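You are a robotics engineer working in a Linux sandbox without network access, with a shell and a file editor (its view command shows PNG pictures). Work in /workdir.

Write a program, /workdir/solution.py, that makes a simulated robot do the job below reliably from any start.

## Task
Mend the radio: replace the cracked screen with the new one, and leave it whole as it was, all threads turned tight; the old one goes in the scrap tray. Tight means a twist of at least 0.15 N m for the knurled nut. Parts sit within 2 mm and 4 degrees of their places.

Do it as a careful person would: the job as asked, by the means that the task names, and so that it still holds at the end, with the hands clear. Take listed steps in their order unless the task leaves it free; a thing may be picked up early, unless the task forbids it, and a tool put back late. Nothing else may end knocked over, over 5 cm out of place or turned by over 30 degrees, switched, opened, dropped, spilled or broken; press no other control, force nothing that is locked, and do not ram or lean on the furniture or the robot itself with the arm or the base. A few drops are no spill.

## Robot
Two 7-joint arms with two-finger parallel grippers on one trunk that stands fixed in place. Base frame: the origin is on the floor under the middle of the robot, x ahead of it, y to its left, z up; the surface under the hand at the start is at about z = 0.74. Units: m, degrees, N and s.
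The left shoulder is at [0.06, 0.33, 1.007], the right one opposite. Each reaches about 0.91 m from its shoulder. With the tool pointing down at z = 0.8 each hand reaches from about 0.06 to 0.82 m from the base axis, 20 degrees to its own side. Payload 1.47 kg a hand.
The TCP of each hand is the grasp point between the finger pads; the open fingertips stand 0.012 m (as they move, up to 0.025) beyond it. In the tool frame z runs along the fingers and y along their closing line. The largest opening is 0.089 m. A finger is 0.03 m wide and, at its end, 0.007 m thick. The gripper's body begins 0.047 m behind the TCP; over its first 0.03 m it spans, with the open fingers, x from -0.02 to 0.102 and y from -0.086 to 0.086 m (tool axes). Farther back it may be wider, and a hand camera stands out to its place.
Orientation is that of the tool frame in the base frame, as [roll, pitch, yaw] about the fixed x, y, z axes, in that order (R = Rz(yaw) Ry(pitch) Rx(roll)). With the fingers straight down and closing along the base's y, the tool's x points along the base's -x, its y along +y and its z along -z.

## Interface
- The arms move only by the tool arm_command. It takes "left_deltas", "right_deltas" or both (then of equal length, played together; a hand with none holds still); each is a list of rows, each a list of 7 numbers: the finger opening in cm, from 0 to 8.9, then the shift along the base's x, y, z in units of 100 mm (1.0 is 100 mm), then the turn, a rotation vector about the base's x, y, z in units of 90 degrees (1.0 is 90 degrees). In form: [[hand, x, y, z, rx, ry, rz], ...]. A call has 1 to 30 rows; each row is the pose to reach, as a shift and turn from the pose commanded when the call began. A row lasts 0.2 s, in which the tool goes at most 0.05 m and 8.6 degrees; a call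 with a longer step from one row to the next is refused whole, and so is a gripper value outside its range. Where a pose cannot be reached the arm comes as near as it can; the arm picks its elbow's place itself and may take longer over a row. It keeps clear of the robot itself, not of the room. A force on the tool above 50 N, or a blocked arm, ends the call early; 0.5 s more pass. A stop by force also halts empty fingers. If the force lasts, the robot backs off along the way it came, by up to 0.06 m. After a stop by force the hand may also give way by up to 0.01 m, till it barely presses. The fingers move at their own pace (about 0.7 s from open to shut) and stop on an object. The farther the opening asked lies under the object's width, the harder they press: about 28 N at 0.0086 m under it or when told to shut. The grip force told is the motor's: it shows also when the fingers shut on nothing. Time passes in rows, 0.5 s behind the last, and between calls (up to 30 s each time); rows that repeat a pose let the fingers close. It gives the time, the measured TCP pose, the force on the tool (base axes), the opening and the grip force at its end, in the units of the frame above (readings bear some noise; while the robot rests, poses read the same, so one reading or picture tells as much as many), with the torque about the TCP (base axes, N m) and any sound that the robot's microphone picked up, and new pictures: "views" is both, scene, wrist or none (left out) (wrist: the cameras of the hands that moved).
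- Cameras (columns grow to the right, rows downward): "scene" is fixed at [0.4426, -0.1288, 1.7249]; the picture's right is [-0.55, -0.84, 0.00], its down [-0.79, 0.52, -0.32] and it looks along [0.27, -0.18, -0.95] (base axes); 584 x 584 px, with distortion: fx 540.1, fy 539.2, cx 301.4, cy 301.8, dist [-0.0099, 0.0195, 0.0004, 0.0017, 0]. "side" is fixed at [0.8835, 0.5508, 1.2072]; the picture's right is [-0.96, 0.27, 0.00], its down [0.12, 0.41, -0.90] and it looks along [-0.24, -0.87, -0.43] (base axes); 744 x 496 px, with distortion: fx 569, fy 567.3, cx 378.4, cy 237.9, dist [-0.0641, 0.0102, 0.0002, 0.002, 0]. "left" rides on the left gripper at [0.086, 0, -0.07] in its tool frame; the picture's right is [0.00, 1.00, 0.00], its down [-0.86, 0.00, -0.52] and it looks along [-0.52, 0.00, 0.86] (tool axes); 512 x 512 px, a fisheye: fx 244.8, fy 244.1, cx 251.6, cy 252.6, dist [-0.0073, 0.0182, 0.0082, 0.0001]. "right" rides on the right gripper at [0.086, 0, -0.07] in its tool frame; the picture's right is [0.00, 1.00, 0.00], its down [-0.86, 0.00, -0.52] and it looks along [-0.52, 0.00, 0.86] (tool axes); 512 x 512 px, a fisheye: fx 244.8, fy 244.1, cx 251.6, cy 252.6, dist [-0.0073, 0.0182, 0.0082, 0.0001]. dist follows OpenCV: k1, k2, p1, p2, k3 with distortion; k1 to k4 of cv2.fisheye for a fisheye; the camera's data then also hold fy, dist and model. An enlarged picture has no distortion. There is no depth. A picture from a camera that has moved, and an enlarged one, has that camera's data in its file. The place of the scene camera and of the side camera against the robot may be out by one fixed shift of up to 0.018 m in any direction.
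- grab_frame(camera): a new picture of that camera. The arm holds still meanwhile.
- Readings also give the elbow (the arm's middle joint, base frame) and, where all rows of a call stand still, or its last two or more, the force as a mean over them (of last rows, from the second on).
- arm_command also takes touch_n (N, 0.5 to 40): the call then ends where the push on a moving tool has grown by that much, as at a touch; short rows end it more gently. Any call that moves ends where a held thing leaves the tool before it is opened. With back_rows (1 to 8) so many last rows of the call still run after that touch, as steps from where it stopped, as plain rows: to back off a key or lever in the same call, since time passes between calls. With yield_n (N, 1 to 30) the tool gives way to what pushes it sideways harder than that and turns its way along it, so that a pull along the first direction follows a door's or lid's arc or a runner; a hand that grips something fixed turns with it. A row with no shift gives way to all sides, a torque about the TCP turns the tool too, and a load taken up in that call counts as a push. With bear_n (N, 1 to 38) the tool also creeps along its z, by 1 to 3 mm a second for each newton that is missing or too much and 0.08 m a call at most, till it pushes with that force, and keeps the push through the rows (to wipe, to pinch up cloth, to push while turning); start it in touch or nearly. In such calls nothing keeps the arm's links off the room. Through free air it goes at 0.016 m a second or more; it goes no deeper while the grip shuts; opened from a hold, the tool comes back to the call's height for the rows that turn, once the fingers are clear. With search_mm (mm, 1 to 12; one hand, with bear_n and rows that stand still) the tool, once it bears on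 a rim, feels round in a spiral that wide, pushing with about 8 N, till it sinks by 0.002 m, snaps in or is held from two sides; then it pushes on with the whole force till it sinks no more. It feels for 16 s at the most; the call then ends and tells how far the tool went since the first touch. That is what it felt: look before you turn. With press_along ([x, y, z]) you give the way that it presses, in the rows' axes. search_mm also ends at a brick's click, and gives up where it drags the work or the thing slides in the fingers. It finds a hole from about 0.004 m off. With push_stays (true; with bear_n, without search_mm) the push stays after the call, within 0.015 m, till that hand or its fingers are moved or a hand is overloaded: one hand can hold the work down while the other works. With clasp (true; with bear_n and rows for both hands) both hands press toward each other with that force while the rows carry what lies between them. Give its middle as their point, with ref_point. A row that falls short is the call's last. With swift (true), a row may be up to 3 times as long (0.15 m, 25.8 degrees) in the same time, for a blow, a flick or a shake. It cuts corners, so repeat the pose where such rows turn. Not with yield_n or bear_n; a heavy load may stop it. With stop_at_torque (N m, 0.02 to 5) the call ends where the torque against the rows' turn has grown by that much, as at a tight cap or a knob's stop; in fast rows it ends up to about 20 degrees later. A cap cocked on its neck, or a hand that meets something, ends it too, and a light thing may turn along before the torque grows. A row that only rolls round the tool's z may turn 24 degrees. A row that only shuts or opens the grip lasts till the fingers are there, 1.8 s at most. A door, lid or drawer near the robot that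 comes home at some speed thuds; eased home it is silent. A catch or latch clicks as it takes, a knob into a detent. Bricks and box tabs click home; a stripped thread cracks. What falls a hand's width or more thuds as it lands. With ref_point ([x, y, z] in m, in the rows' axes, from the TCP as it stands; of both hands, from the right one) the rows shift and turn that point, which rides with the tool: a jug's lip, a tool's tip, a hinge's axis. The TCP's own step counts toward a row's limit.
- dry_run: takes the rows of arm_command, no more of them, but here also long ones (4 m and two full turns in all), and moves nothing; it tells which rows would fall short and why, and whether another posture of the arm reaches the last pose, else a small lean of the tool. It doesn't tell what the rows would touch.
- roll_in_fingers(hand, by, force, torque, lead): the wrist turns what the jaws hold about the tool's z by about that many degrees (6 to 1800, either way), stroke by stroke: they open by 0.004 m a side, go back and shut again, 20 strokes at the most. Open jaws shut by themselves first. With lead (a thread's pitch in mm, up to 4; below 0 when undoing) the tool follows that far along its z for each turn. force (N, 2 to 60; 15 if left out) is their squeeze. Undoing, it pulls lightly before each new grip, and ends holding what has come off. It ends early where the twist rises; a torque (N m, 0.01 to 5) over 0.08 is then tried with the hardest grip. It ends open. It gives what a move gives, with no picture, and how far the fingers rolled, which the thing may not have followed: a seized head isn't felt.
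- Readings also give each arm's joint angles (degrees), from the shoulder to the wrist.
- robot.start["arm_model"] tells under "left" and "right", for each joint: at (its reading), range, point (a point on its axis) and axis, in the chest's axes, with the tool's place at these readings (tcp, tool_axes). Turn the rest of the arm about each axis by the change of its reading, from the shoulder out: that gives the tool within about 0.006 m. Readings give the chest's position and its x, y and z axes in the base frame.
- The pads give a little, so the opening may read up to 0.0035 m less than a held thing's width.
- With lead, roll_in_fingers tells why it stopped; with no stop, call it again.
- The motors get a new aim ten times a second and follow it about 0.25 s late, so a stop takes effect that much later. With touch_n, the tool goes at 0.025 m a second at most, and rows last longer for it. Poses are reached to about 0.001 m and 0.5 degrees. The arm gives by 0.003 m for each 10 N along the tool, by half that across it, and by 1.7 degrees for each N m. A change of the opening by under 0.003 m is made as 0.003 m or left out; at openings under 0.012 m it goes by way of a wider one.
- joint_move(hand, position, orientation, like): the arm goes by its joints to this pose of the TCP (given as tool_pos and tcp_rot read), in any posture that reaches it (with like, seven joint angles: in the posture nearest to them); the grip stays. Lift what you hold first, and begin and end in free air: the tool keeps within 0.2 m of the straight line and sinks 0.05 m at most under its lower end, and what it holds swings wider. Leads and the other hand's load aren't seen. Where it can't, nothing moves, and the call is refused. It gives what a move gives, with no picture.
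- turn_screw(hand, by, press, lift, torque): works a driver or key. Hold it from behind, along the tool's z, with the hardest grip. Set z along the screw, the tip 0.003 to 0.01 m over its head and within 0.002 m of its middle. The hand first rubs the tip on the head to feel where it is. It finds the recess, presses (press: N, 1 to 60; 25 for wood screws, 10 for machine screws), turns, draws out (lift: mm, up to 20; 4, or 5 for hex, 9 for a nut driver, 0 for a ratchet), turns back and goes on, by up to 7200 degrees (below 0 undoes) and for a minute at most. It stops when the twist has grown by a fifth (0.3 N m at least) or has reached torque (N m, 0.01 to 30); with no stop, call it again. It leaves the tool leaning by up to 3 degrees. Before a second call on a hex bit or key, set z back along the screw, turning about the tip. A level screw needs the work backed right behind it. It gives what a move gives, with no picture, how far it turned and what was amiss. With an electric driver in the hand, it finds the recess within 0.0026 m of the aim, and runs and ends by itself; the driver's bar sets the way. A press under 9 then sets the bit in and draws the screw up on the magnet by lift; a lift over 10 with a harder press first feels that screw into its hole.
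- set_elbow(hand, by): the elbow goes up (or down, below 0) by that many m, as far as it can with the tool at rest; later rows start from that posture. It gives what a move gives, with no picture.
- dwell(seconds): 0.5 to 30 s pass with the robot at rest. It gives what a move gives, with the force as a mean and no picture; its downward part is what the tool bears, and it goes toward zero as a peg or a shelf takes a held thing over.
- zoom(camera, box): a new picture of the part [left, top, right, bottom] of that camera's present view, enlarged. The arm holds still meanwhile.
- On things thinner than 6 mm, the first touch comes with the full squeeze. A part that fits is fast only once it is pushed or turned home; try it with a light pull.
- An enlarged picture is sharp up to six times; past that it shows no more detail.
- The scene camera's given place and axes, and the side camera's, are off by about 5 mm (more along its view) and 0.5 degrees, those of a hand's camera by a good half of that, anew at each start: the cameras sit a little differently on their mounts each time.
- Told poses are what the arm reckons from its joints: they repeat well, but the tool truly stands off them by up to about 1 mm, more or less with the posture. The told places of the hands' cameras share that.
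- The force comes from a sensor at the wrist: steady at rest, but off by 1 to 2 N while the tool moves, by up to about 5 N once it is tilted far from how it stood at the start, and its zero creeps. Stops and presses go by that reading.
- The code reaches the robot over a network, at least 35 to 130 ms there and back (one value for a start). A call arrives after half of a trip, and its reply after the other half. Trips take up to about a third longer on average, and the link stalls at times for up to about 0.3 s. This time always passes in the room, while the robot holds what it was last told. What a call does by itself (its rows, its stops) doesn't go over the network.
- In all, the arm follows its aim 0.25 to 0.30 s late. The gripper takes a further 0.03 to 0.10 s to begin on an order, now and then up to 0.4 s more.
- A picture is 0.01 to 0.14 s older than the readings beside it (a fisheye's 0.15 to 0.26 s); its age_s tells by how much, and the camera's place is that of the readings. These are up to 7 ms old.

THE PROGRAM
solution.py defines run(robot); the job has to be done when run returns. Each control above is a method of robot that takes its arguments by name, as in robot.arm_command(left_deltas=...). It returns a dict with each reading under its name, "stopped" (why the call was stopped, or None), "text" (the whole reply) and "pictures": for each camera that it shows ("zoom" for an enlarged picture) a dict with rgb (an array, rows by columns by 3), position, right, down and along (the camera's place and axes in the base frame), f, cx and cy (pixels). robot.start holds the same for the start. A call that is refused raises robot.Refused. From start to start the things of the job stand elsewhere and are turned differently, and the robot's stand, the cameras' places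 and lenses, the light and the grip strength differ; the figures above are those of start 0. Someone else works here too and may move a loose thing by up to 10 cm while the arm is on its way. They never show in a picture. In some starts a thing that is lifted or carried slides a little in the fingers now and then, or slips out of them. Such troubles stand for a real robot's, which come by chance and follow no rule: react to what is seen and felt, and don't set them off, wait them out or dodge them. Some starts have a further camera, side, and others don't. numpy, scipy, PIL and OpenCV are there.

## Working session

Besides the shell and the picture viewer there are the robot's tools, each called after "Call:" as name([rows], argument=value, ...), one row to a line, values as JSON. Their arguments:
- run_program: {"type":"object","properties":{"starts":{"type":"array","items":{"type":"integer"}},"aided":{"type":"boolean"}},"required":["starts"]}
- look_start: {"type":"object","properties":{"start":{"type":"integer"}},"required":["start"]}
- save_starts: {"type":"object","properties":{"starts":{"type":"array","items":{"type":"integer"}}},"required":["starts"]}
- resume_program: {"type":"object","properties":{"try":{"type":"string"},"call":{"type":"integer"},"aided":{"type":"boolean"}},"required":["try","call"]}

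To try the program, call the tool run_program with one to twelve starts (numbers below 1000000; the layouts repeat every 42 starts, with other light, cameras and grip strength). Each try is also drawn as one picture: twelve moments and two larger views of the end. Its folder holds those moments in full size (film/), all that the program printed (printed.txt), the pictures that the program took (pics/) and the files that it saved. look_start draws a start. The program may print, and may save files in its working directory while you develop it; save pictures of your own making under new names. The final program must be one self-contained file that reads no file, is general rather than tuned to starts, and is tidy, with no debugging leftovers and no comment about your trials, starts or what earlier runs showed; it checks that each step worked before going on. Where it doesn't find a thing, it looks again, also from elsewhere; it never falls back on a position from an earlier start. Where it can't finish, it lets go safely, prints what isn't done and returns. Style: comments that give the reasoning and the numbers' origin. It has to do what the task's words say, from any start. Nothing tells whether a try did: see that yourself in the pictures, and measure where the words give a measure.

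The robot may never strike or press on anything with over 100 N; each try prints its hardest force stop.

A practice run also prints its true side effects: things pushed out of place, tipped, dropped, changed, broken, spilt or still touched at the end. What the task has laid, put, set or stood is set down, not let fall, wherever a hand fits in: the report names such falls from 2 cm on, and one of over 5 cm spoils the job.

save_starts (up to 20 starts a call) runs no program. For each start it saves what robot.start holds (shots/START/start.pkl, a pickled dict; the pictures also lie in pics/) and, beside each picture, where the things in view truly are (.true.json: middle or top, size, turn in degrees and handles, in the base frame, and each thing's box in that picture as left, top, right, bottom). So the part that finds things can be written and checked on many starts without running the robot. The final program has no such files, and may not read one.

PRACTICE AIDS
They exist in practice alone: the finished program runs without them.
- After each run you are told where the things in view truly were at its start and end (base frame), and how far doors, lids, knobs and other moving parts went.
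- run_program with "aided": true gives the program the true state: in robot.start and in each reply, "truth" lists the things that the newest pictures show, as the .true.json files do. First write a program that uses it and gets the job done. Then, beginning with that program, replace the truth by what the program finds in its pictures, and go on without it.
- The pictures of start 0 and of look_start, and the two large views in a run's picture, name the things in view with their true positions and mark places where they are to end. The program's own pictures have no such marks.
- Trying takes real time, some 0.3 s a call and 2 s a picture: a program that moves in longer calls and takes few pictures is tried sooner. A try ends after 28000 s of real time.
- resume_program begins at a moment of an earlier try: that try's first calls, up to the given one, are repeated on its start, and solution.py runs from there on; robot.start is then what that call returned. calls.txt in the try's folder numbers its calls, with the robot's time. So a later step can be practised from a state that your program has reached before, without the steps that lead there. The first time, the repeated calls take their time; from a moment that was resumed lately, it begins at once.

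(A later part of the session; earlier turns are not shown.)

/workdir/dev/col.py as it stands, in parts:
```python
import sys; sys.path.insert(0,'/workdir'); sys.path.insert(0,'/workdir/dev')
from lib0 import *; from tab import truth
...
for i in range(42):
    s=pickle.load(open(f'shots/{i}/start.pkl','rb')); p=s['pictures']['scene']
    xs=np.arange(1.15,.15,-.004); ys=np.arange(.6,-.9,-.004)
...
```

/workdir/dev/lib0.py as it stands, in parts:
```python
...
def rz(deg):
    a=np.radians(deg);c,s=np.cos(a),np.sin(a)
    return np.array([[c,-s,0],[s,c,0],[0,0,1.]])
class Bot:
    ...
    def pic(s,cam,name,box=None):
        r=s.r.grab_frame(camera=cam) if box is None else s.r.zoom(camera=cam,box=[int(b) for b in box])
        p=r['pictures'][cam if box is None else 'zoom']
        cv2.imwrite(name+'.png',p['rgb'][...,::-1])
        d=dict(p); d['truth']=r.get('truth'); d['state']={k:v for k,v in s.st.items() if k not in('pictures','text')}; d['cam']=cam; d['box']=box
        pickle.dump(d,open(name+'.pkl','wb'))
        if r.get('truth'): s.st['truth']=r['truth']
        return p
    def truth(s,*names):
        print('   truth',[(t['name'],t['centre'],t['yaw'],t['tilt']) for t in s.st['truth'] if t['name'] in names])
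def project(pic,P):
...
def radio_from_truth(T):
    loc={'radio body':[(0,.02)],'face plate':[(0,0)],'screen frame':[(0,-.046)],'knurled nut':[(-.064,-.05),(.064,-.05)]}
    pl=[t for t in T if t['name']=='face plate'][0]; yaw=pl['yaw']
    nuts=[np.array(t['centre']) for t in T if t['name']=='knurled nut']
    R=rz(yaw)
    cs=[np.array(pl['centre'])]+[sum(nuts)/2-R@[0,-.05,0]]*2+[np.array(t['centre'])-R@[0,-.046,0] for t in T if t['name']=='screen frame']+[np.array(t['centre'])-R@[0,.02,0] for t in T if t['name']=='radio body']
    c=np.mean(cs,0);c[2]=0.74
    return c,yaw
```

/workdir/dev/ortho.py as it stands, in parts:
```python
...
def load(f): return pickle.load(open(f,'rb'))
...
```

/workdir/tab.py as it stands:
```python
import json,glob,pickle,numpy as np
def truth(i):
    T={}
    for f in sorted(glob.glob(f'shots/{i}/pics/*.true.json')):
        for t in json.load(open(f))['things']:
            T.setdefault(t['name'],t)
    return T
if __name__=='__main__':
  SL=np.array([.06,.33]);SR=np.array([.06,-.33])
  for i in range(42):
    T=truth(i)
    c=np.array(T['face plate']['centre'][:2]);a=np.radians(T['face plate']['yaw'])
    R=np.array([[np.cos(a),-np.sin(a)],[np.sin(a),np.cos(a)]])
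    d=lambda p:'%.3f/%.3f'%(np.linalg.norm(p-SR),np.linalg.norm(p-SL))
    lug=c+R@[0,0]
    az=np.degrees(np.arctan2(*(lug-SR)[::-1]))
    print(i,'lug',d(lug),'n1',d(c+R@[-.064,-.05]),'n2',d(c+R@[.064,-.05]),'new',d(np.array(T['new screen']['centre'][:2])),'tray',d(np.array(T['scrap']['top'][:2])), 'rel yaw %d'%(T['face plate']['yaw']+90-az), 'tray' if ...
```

View /workdir/v/o0.png

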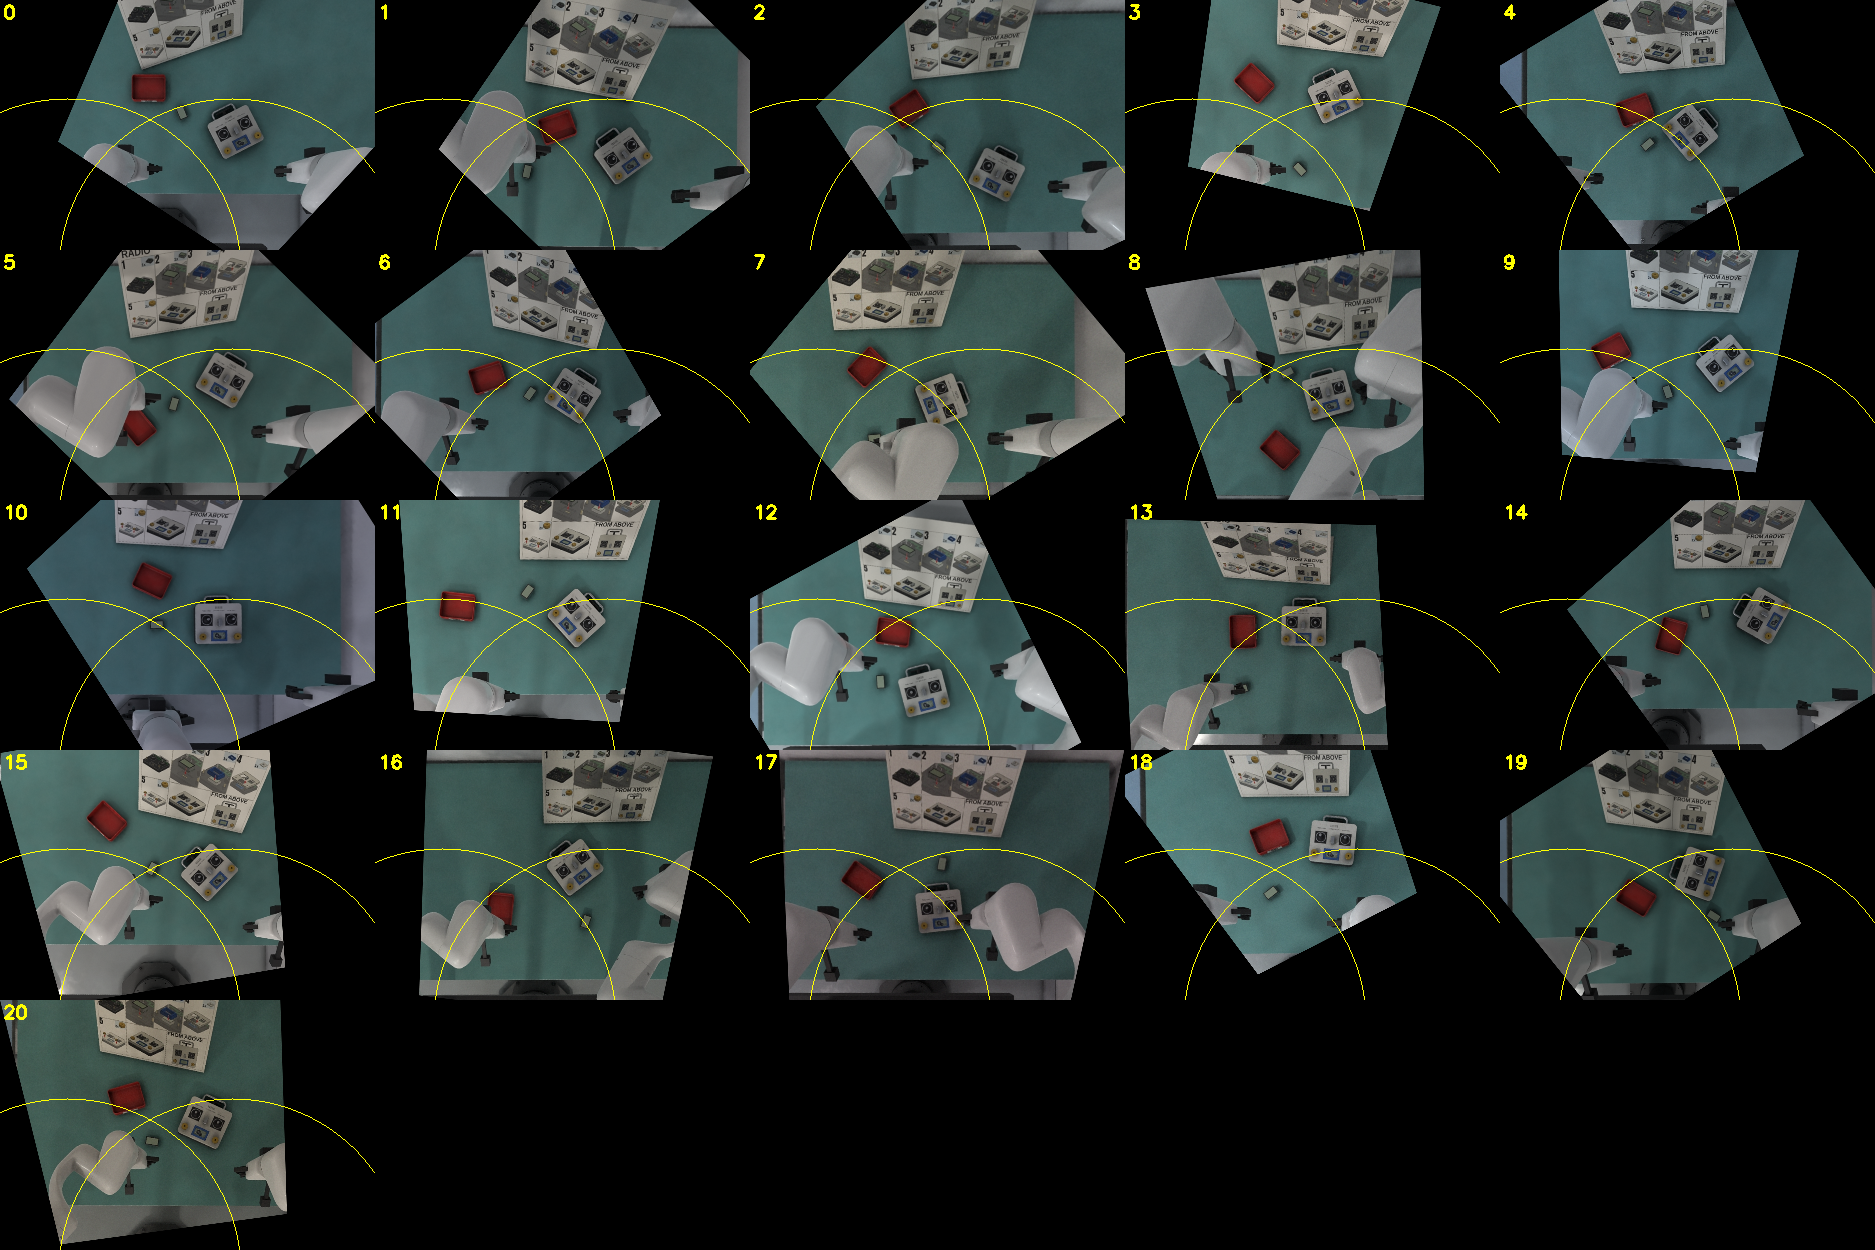

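View /workdir/v/o1.png

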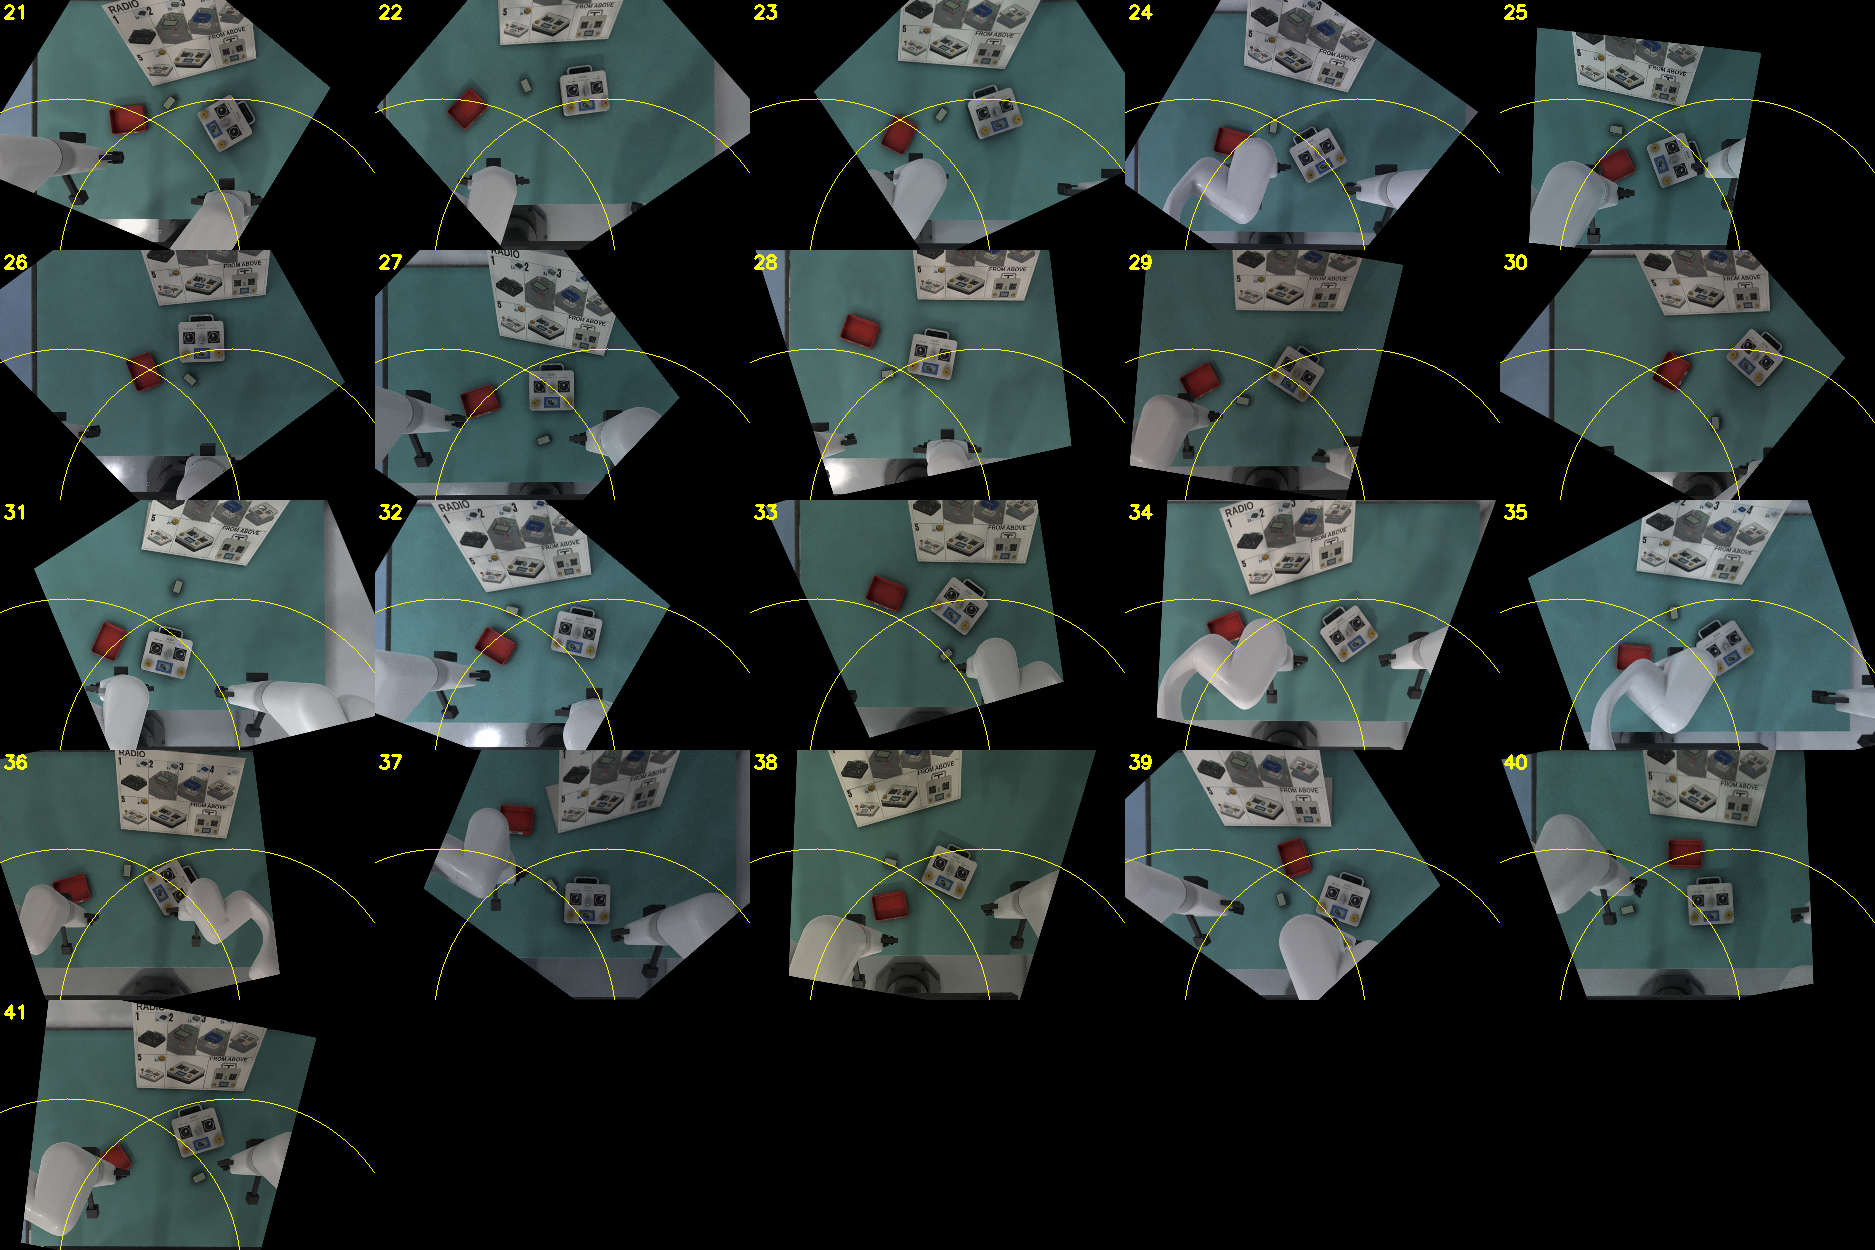

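```bash
cd /workdir; cat > dev/col2.py <<'EOF'
import sys; sys.path.insert(0,'/workdir'); sys.path.insert(0,'/workdir/dev')
from lib0 import *; from tab import truth
import json
def patch(p,P):
    uv=project(p,P); h,w=p['rgb'].shape[:2]
    ok=(uv[:,0]>1)&(uv[:,0]<w-2)&(uv[:,1]>1)&(uv[:,1]<h-2)
    if ok.sum()<1: return None
    uv=np.round(uv[ok]).astype(int); return p['rgb'][uv[:,1],uv[:,0]].astype(float)
def feat(c): 
    l=np.log(c+4); return np.stack([l[...,0]-l[...,1],l[...,2]-l[...,1],l[...,1]],-1)
out={}
for i in range(46):
    s=pickle.load(open(f'shots/{i}/start.pkl','rb')); T=truth(i)
    c=np.array(T['face plate']['centre']); R=rz(T['face plate']['yaw']); c[2]=0
    L=lambda pts:np.array(pts)@R.T+c
    for cam in('right','left'):
        p=s['pictures'][cam]
        X,Y=np.meshgrid(np.arange(.35,.8,.01),np.arange(-.55,.3,.01)); m=patch(p,np.stack([X.ravel(),Y.ravel(),0*X.ravel()+.74],1))
        f=feat(m); k=(f[:,0]<-.25)&(abs(f[:,1])<.4); mat=np.median(m[k],0); fm=feat(mat)
        out.setdefault('MAT',[]).append(fm); out.setdefault('MATrgb',[]).append(mat)
        d=f[k]-fm; out.setdefault('mat spread lo',[]).append(np.percentile(d,3,0)); out.setdefault('mat spread hi',[]).append(np.percentile(d,97,0))
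        if cam=='right':
            pts={'white':L([[-.06,.062,.782],[.06,.062,.782],[-.045,-.028,.782],[.045,-.028,.782],[0,.03,.782],[-.042,-.06,.782],[.042,-.06,.782]]),
             'blue':L([[x,-.046+y,.7835] for x in(-.02,0,.02) for y in(-.0165,.0165)]),
             'brass':L([[s_*.064+x,-.05+y,.795] for s_ in(-1,1) for x,y in((.006,0),(-.006,0),(0,.006),(0,-.006))])}
        else: pts={}
        n=T['new screen']; pts['face']=np.array([[x,y,.0095] for x in(-.01,0,.01) for y in(-.003,.003)])@rz(n['yaw']).T+n['centre']
        n=T['scrap']; pts['red']=np.array([[x,y,0.01] for x in(-.03,0,.03) for y in(-.02,0,.02)])@rz(n['yaw']).T+n['top']
        for k_,P in pts.items():
            v=patch(p,P)
            if v is not None: out.setdefault(k_,[]).append(feat(np.median(v,0))-fm)
for k,v in out.items():
    v=np.array(v); print(k,len(v)); print('   ',np.round(np.percentile(v,[0,10,25,50,75,90,100],0).T,2).tolist())
EOF
python dev/col2.py; python - <<'EOF'
import pickle
s=pickle.load(open('/workdir/shots/0/start.pkl','rb'))
print([ (j['range']) for j in s['arm_model']['right']['joints']] if 'joints' in s['arm_model']['right'] else s['arm_model']['right'])
print(s['arm_model']['left'])
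print({k:v for k,v in s['pictures']['right'].items() if k!='rgb'})
print(s.keys())
EOF
python tab.py | cut -c1-120
```

```text
MAT 92
    [[-0.45, -0.4, -0.37, -0.36, -0.34, -0.31, -0.26], [-0.14, -0.07, -0.04, -0.01, 0.0, 0.03, 0.09], [4.19, 4.38, 4.45, 4.5, 4.58, 4.68, 4.8]]
MATrgb 92
    [[38.0, 52.0, 56.0, 59.0, 66.0, 70.9, 79.0], [62.0, 76.0, 81.75, 86.0, 94.0, 104.0, 118.0], [64.0, 74.0, 78.0, 85.0, 93.25, 103.9, 120.0]]
mat spread lo 92
    [[-0.06, -0.05, -0.04, -0.03, -0.03, -0.02, -0.01], [-0.05, -0.03, -0.03, -0.02, -0.01, -0.01, -0.0], [-0.39, -0.37, -0.33, -0.28, -0.24, -0.21, -0.18]]
mat spread hi 92
    [[0.01, 0.03, 0.04, 0.05, 0.06, 0.07, 0.1], [0.01, 0.01, 0.02, 0.02, 0.03, 0.04, 0.05], [0.09, 0.12, 0.13, 0.15, 0.17, 0.19, 0.25]]
white 46
    [[0.34, 0.35, 0.36, 0.36, 0.38, 0.38, 0.4], [-0.04, -0.02, -0.01, -0.01, -0.0, 0.0, 0.02], [-0.03, 0.1, 0.14, 0.21, 0.26, 0.28, 0.33]]
blue 46
    [[-0.07, -0.01, 0.04, 0.11, 0.23, 0.27, 0.3], [0.01, 0.13, 0.22, 0.4, 0.47, 0.51, 0.54], [-0.84, -0.63, -0.58, -0.48, -0.23, -0.06, 0.1]]
brass 46
    [[0.44, 0.51, 0.53, 0.56, 0.57, 0.58, 0.59], [-0.92, -0.78, -0.75, -0.69, -0.65, -0.52, -0.29], [-0.47, -0.11, -0.06, -0.02, 0.01, 0.07, 0.12]]
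face 92
    [[0.25, 0.26, 0.27, 0.28, 0.29, 0.3, 0.37], [-0.12, -0.11, -0.11, -0.1, -0.09, -0.07, 0.11], [-1.28, 0.06, 0.13, 0.17, 0.21, 0.23, 0.3]]
red 92
    [[0.36, 1.39, 1.45, 1.51, 1.56, 1.6, 1.79], [-0.11, -0.07, -0.05, -0.03, -0.01, 0.01, 0.08], [-1.36, -1.2, -1.14, -1.07, -1.02, -0.94, -0.78]]
{'at': [-76.15, -20.89, 52.12, 120.85, 17.22, 73.04, 148.92], 'range': [[-175.0, 175.0], [-116.0, 118.0], [-175.0, 175.0], [-3.0, 181.0], [-175.0, 175.0], [-95.0, 178.0], [-175.0, 175.0]], 'point': [[0.06, -0.33, 0.0], [0.06, -0.33, 0.0], [0.035, -0.2286, 0.2737], [0.0824, -0.2479, 0.2852], [0.3934, -0.4085, 0.2564], [0.3934, -0.4085, 0.2564], [0.4586, -0.4476, 0.1594]], 'axis': [[0.0, 0.0, 1.0], [0.9709, 0.2394, 0.0], [-0.0854, 0.3462, 0.9343], [0.4195, 0.863, -0.2815], [0.8196, -0.4934, -0.2912], [0.5162, 0.8565, 0.0019], [0.0014, 0.0013, -1.0]], 'slides': [False, False, False, False, False, False, False], 'tcp': [0.4588, -0.4474, 0.0096], 'tool_axes': [[-1.0, 0.0001, -0.0014], [0.0001, 1.0, 0.0013], [0.0014, 0.0013, -1.0]]}
{'at': [24.81, 6.88, 14.28, 100.2, -1.77, 73.08, -140.47], 'range': [[-175.0, 175.0], [-116.0, 118.0], [-175.0, 175.0], [-3.0, 181.0], [-175.0, 175.0], [-95.0, 178.0], [-175.0, 175.0]], 'point': [[0.06, 0.33, 0.0], [0.06, 0.33, 0.0], [0.0918, 0.3153, 0.2909], [0.1323, 0.2823, 0.2848], [0.404, 0.0614, 0.2596], [0.404, 0.0614, 0.2596], [0.4627, 0.013, 0.1627]], 'axis': [[0.0, 0.0, -1.0], [0.4196, 0.9077, 0.0], [-0.1087, 0.0502, -0.9928], [0.629, 0.7769, -0.0295], [-0.7384, 0.6088, 0.2901], [0.6362, 0.7715, 0.0001], [-0.0008, 0.0006, 1.0]], 'slides': [False, False, False, False, False, False, False], 'tcp': [0.4628, 0.0129, 0.0129], 'tool_axes': [[-1.0, -0.0004, -0.0008], [-0.0004, 1.0, -0.0006], [0.0008, -0.0006, -1.0]]}
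{'position': array([ 0.3733, -0.4478,  1.0866]), 'right': array([9.0e-04, 1.0e+00, 2.3e-03]), 'down': array([ 0.8545, -0.0019,  0.5194]), 'along': array([ 0.5194,  0.0016, -0.8545]), 'f': 244.8, 'cx': 251.6, 'cy': 252.6, 'fy': 244.1, 'dist': array([-0.0073,  0.0182,  0.0082,  0.0001]), 'model': 'fisheye', 'age_s': 0.222}
dict_keys(['stopped', 'text', 'clock', 'left_tool_pos', 'left_tcp_rot', 'left_ft_force', 'left_moment', 'left_grip_width', 'left_gripper_force', 'left_joint angles', 'left_elbow', 'right_tool_pos', 'right_tcp_rot', 'right_ft_force', 'right_moment', 'right_grip_width', 'right_gripper_force', 'right_joint angles', 'right_elbow', 'chest position', 'chest axes', 'pictures', 'arm_model'])
0 lug 0.555/0.860 n1 0.483/0.787 n2 0.545/0.913 new 0.668/0.777 tray 0.804/0.797 rel yaw 26 tray
1 lug 0.467/0.847 n1 0.387/0.788 n2 0.479/0.915 new 0.514/0.533 tray 0.611/0.738 rel yaw 42 tray
2 lug 0.393/0.795 n1 0.380/0.719 n2 0.325/0.793 new 0.537/0.689 tray 0.720/0.746 rel yaw -22 tray
3 lug 0.701/0.904 n1 0.635/0.825 n2 0.678/0.943 new 0.473/0.610 tray 0.848/0.797 rel yaw 18 fixed?
4 lug 0.583/0.745 n1 0.626/0.709 n2 0.505/0.689 new 0.615/0.612 tray 0.755/0.708 rel yaw -66 tray
5 lug 0.565/0.825 n1 0.567/0.760 n2 0.487/0.800 new 0.535/0.630 tray 0.551/0.474 rel yaw -35 tray
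6 lug 0.533/0.716 n1 0.555/0.656 n2 0.451/0.683 new 0.612/0.621 tray 0.760/0.608 rel yaw -50 tray
7 lug 0.514/0.680 n1 0.579/0.665 n2 0.452/0.609 new 0.550/0.409 tray 0.767/0.646 rel yaw -89 fixed?
8 lug 0.514/0.719 n1 0.469/0.639 n2 0.468/0.755 new 0.663/0.693 tray 0.437/0.443 rel yaw 0 tray
9 lug 0.636/0.879 n1 0.559/0.811 n2 0.638/0.939 new 0.590/0.656 tray 0.838/0.702 rel yaw 35 tray
10 lug 0.596/0.826 n1 0.558/0.745 n2 0.541/0.840 new 0.667/0.682 tray 0.827/0.825 rel yaw -6 fixed?
11 lug 0.621/0.799 n1 0.656/0.761 n2 0.540/0.744 new 0.783/0.789 tray 0.884/0.661 rel yaw -60 fixed?
12 lug 0.394/0.532 n1 0.380/0.455 n2 0.326/0.577 new 0.542/0.446 tray 0.660/0.637 rel yaw -22 tray
13 lug 0.630/0.740 n1 0.611/0.662 n2 0.562/0.741 new 0.578/0.398 tray 0.731/0.606 rel yaw -21 tray
14 lug 0.638/0.998 n1 0.561/0.958 n2 0.685/1.076 new 0.656/0.849 tray 0.602/0.694 rel yaw 70 tray
15 lug 0.605/0.822 n1 0.527/0.759 n2 0.608/0.887 new 0.691/0.703 tray 0.940/0.817 rel yaw 36 fixed?
16 lug 0.616/0.791 n1 0.546/0.719 n2 0.601/0.846 new 0.405/0.684 tray 0.620/0.493 rel yaw 23 tray
17 lug 0.461/0.658 n1 0.435/0.577 n2 0.399/0.686 new 0.636/0.799 tray 0.720/0.586 rel yaw -14 tray
18 lug 0.694/0.896 n1 0.665/0.819 n2 0.633/0.894 new 0.602/0.603 tray 0.792/0.791 rel yaw -13 tray
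19 lug 0.604/0.790 n1 0.523/0.752 n2 0.635/0.868 new 0.436/0.723 tray 0.628/0.574 rel yaw 57 tray
20 lug 0.600/0.795 n1 0.603/0.729 n2 0.522/0.771 new 0.614/0.615 tray 0.810/0.724 rel yaw -35 tray
21 lug 0.590/0.864 n1 0.628/0.833 n2 0.510/0.802 new 0.714/0.788 tray 0.727/0.656 rel yaw -62 tray
22 lug 0.700/0.881 n1 0.656/0.801 n2 0.651/0.895 new 0.799/0.798 tray 0.848/0.647 rel yaw -2 tray
23 lug 0.628/0.925 n1 0.560/0.846 n2 0.609/0.966 new 0.655/0.791 tray 0.651/0.634 rel yaw 20 tray
24 lug 0.495/0.671 n1 0.439/0.597 n2 0.461/0.724 new 0.670/0.656 tray 0.715/0.533 rel yaw 9 tray
25 lug 0.504/0.599 n1 0.577/0.588 n2 0.453/0.526 new 0.726/0.591 tray 0.625/0.457 rel yaw -99 tray
26 lug 0.716/0.891 n1 0.678/0.812 n2 0.660/0.897 new 0.588/0.752 tray 0.686/0.673 rel yaw -7 tray
27 lug 0.565/0.685 n1 0.549/0.605 n2 0.496/0.693 new 0.417/0.526 tray 0.694/0.510 rel yaw -22 tray
28 lug 0.692/0.806 n1 0.681/0.734 n2 0.619/0.791 new 0.707/0.663 tray 0.906/0.785 rel yaw -26 fixed?
29 lug 0.625/0.703 n1 0.656/0.653 n2 0.544/0.659 new 0.657/0.516 tray 0.830/0.550 rel yaw -56 tray
30 lug 0.665/0.995 n1 0.665/0.940 n2 0.588/0.956 new 0.416/0.718 tray 0.658/0.741 rel yaw -34 fixed?
31 lug 0.555/0.615 n1 0.569/0.544 n2 0.475/0.601 new 0.783/0.864 tray 0.730/0.559 rel yaw -43 tray
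32 lug 0.571/0.768 n1 0.559/0.693 n2 0.500/0.763 new 0.758/0.710 tray 0.682/0.557 rel yaw -25 tray
33 lug 0.656/0.860 n1 0.671/0.808 n2 0.575/0.818 new 0.491/0.694 tray 0.800/0.759 rel yaw -45 fixed?
34 lug 0.553/0.813 n1 0.479/0.745 n2 0.548/0.873 new 0.513/0.604 tray 0.781/0.587 rel yaw 29 tray
35 lug 0.496/0.783 n1 0.424/0.715 n2 0.487/0.843 new 0.678/0.758 tray 0.607/0.525 rel yaw 26 tray
36 lug 0.577/0.670 n1 0.639/0.652 n2 0.511/0.602 new 0.725/0.645 tray 0.818/0.520 rel yaw -84 tray
37 lug 0.481/0.736 n1 0.454/0.655 n2 0.421/0.755 new 0.594/0.697 tray 0.886/0.857 rel yaw -13 tray
38 lug 0.600/0.780 n1 0.606/0.715 n2 0.521/0.754 new 0.728/0.693 tray 0.591/0.543 rel yaw -38 tray
39 lug 0.478/0.768 n1 0.470/0.692 n2 0.406/0.763 new 0.570/0.606 tray 0.692/0.768 rel yaw -26 tray
40 lug 0.469/0.733 n1 0.434/0.652 n2 0.414/0.760 new 0.604/0.509 tray 0.688/0.814 rel yaw -7 tray
41 lug 0.582/0.747 n1 0.535/0.666 n2 0.536/0.779 new 0.417/0.635 tray 0.666/0.472 rel yaw 0 tray
```

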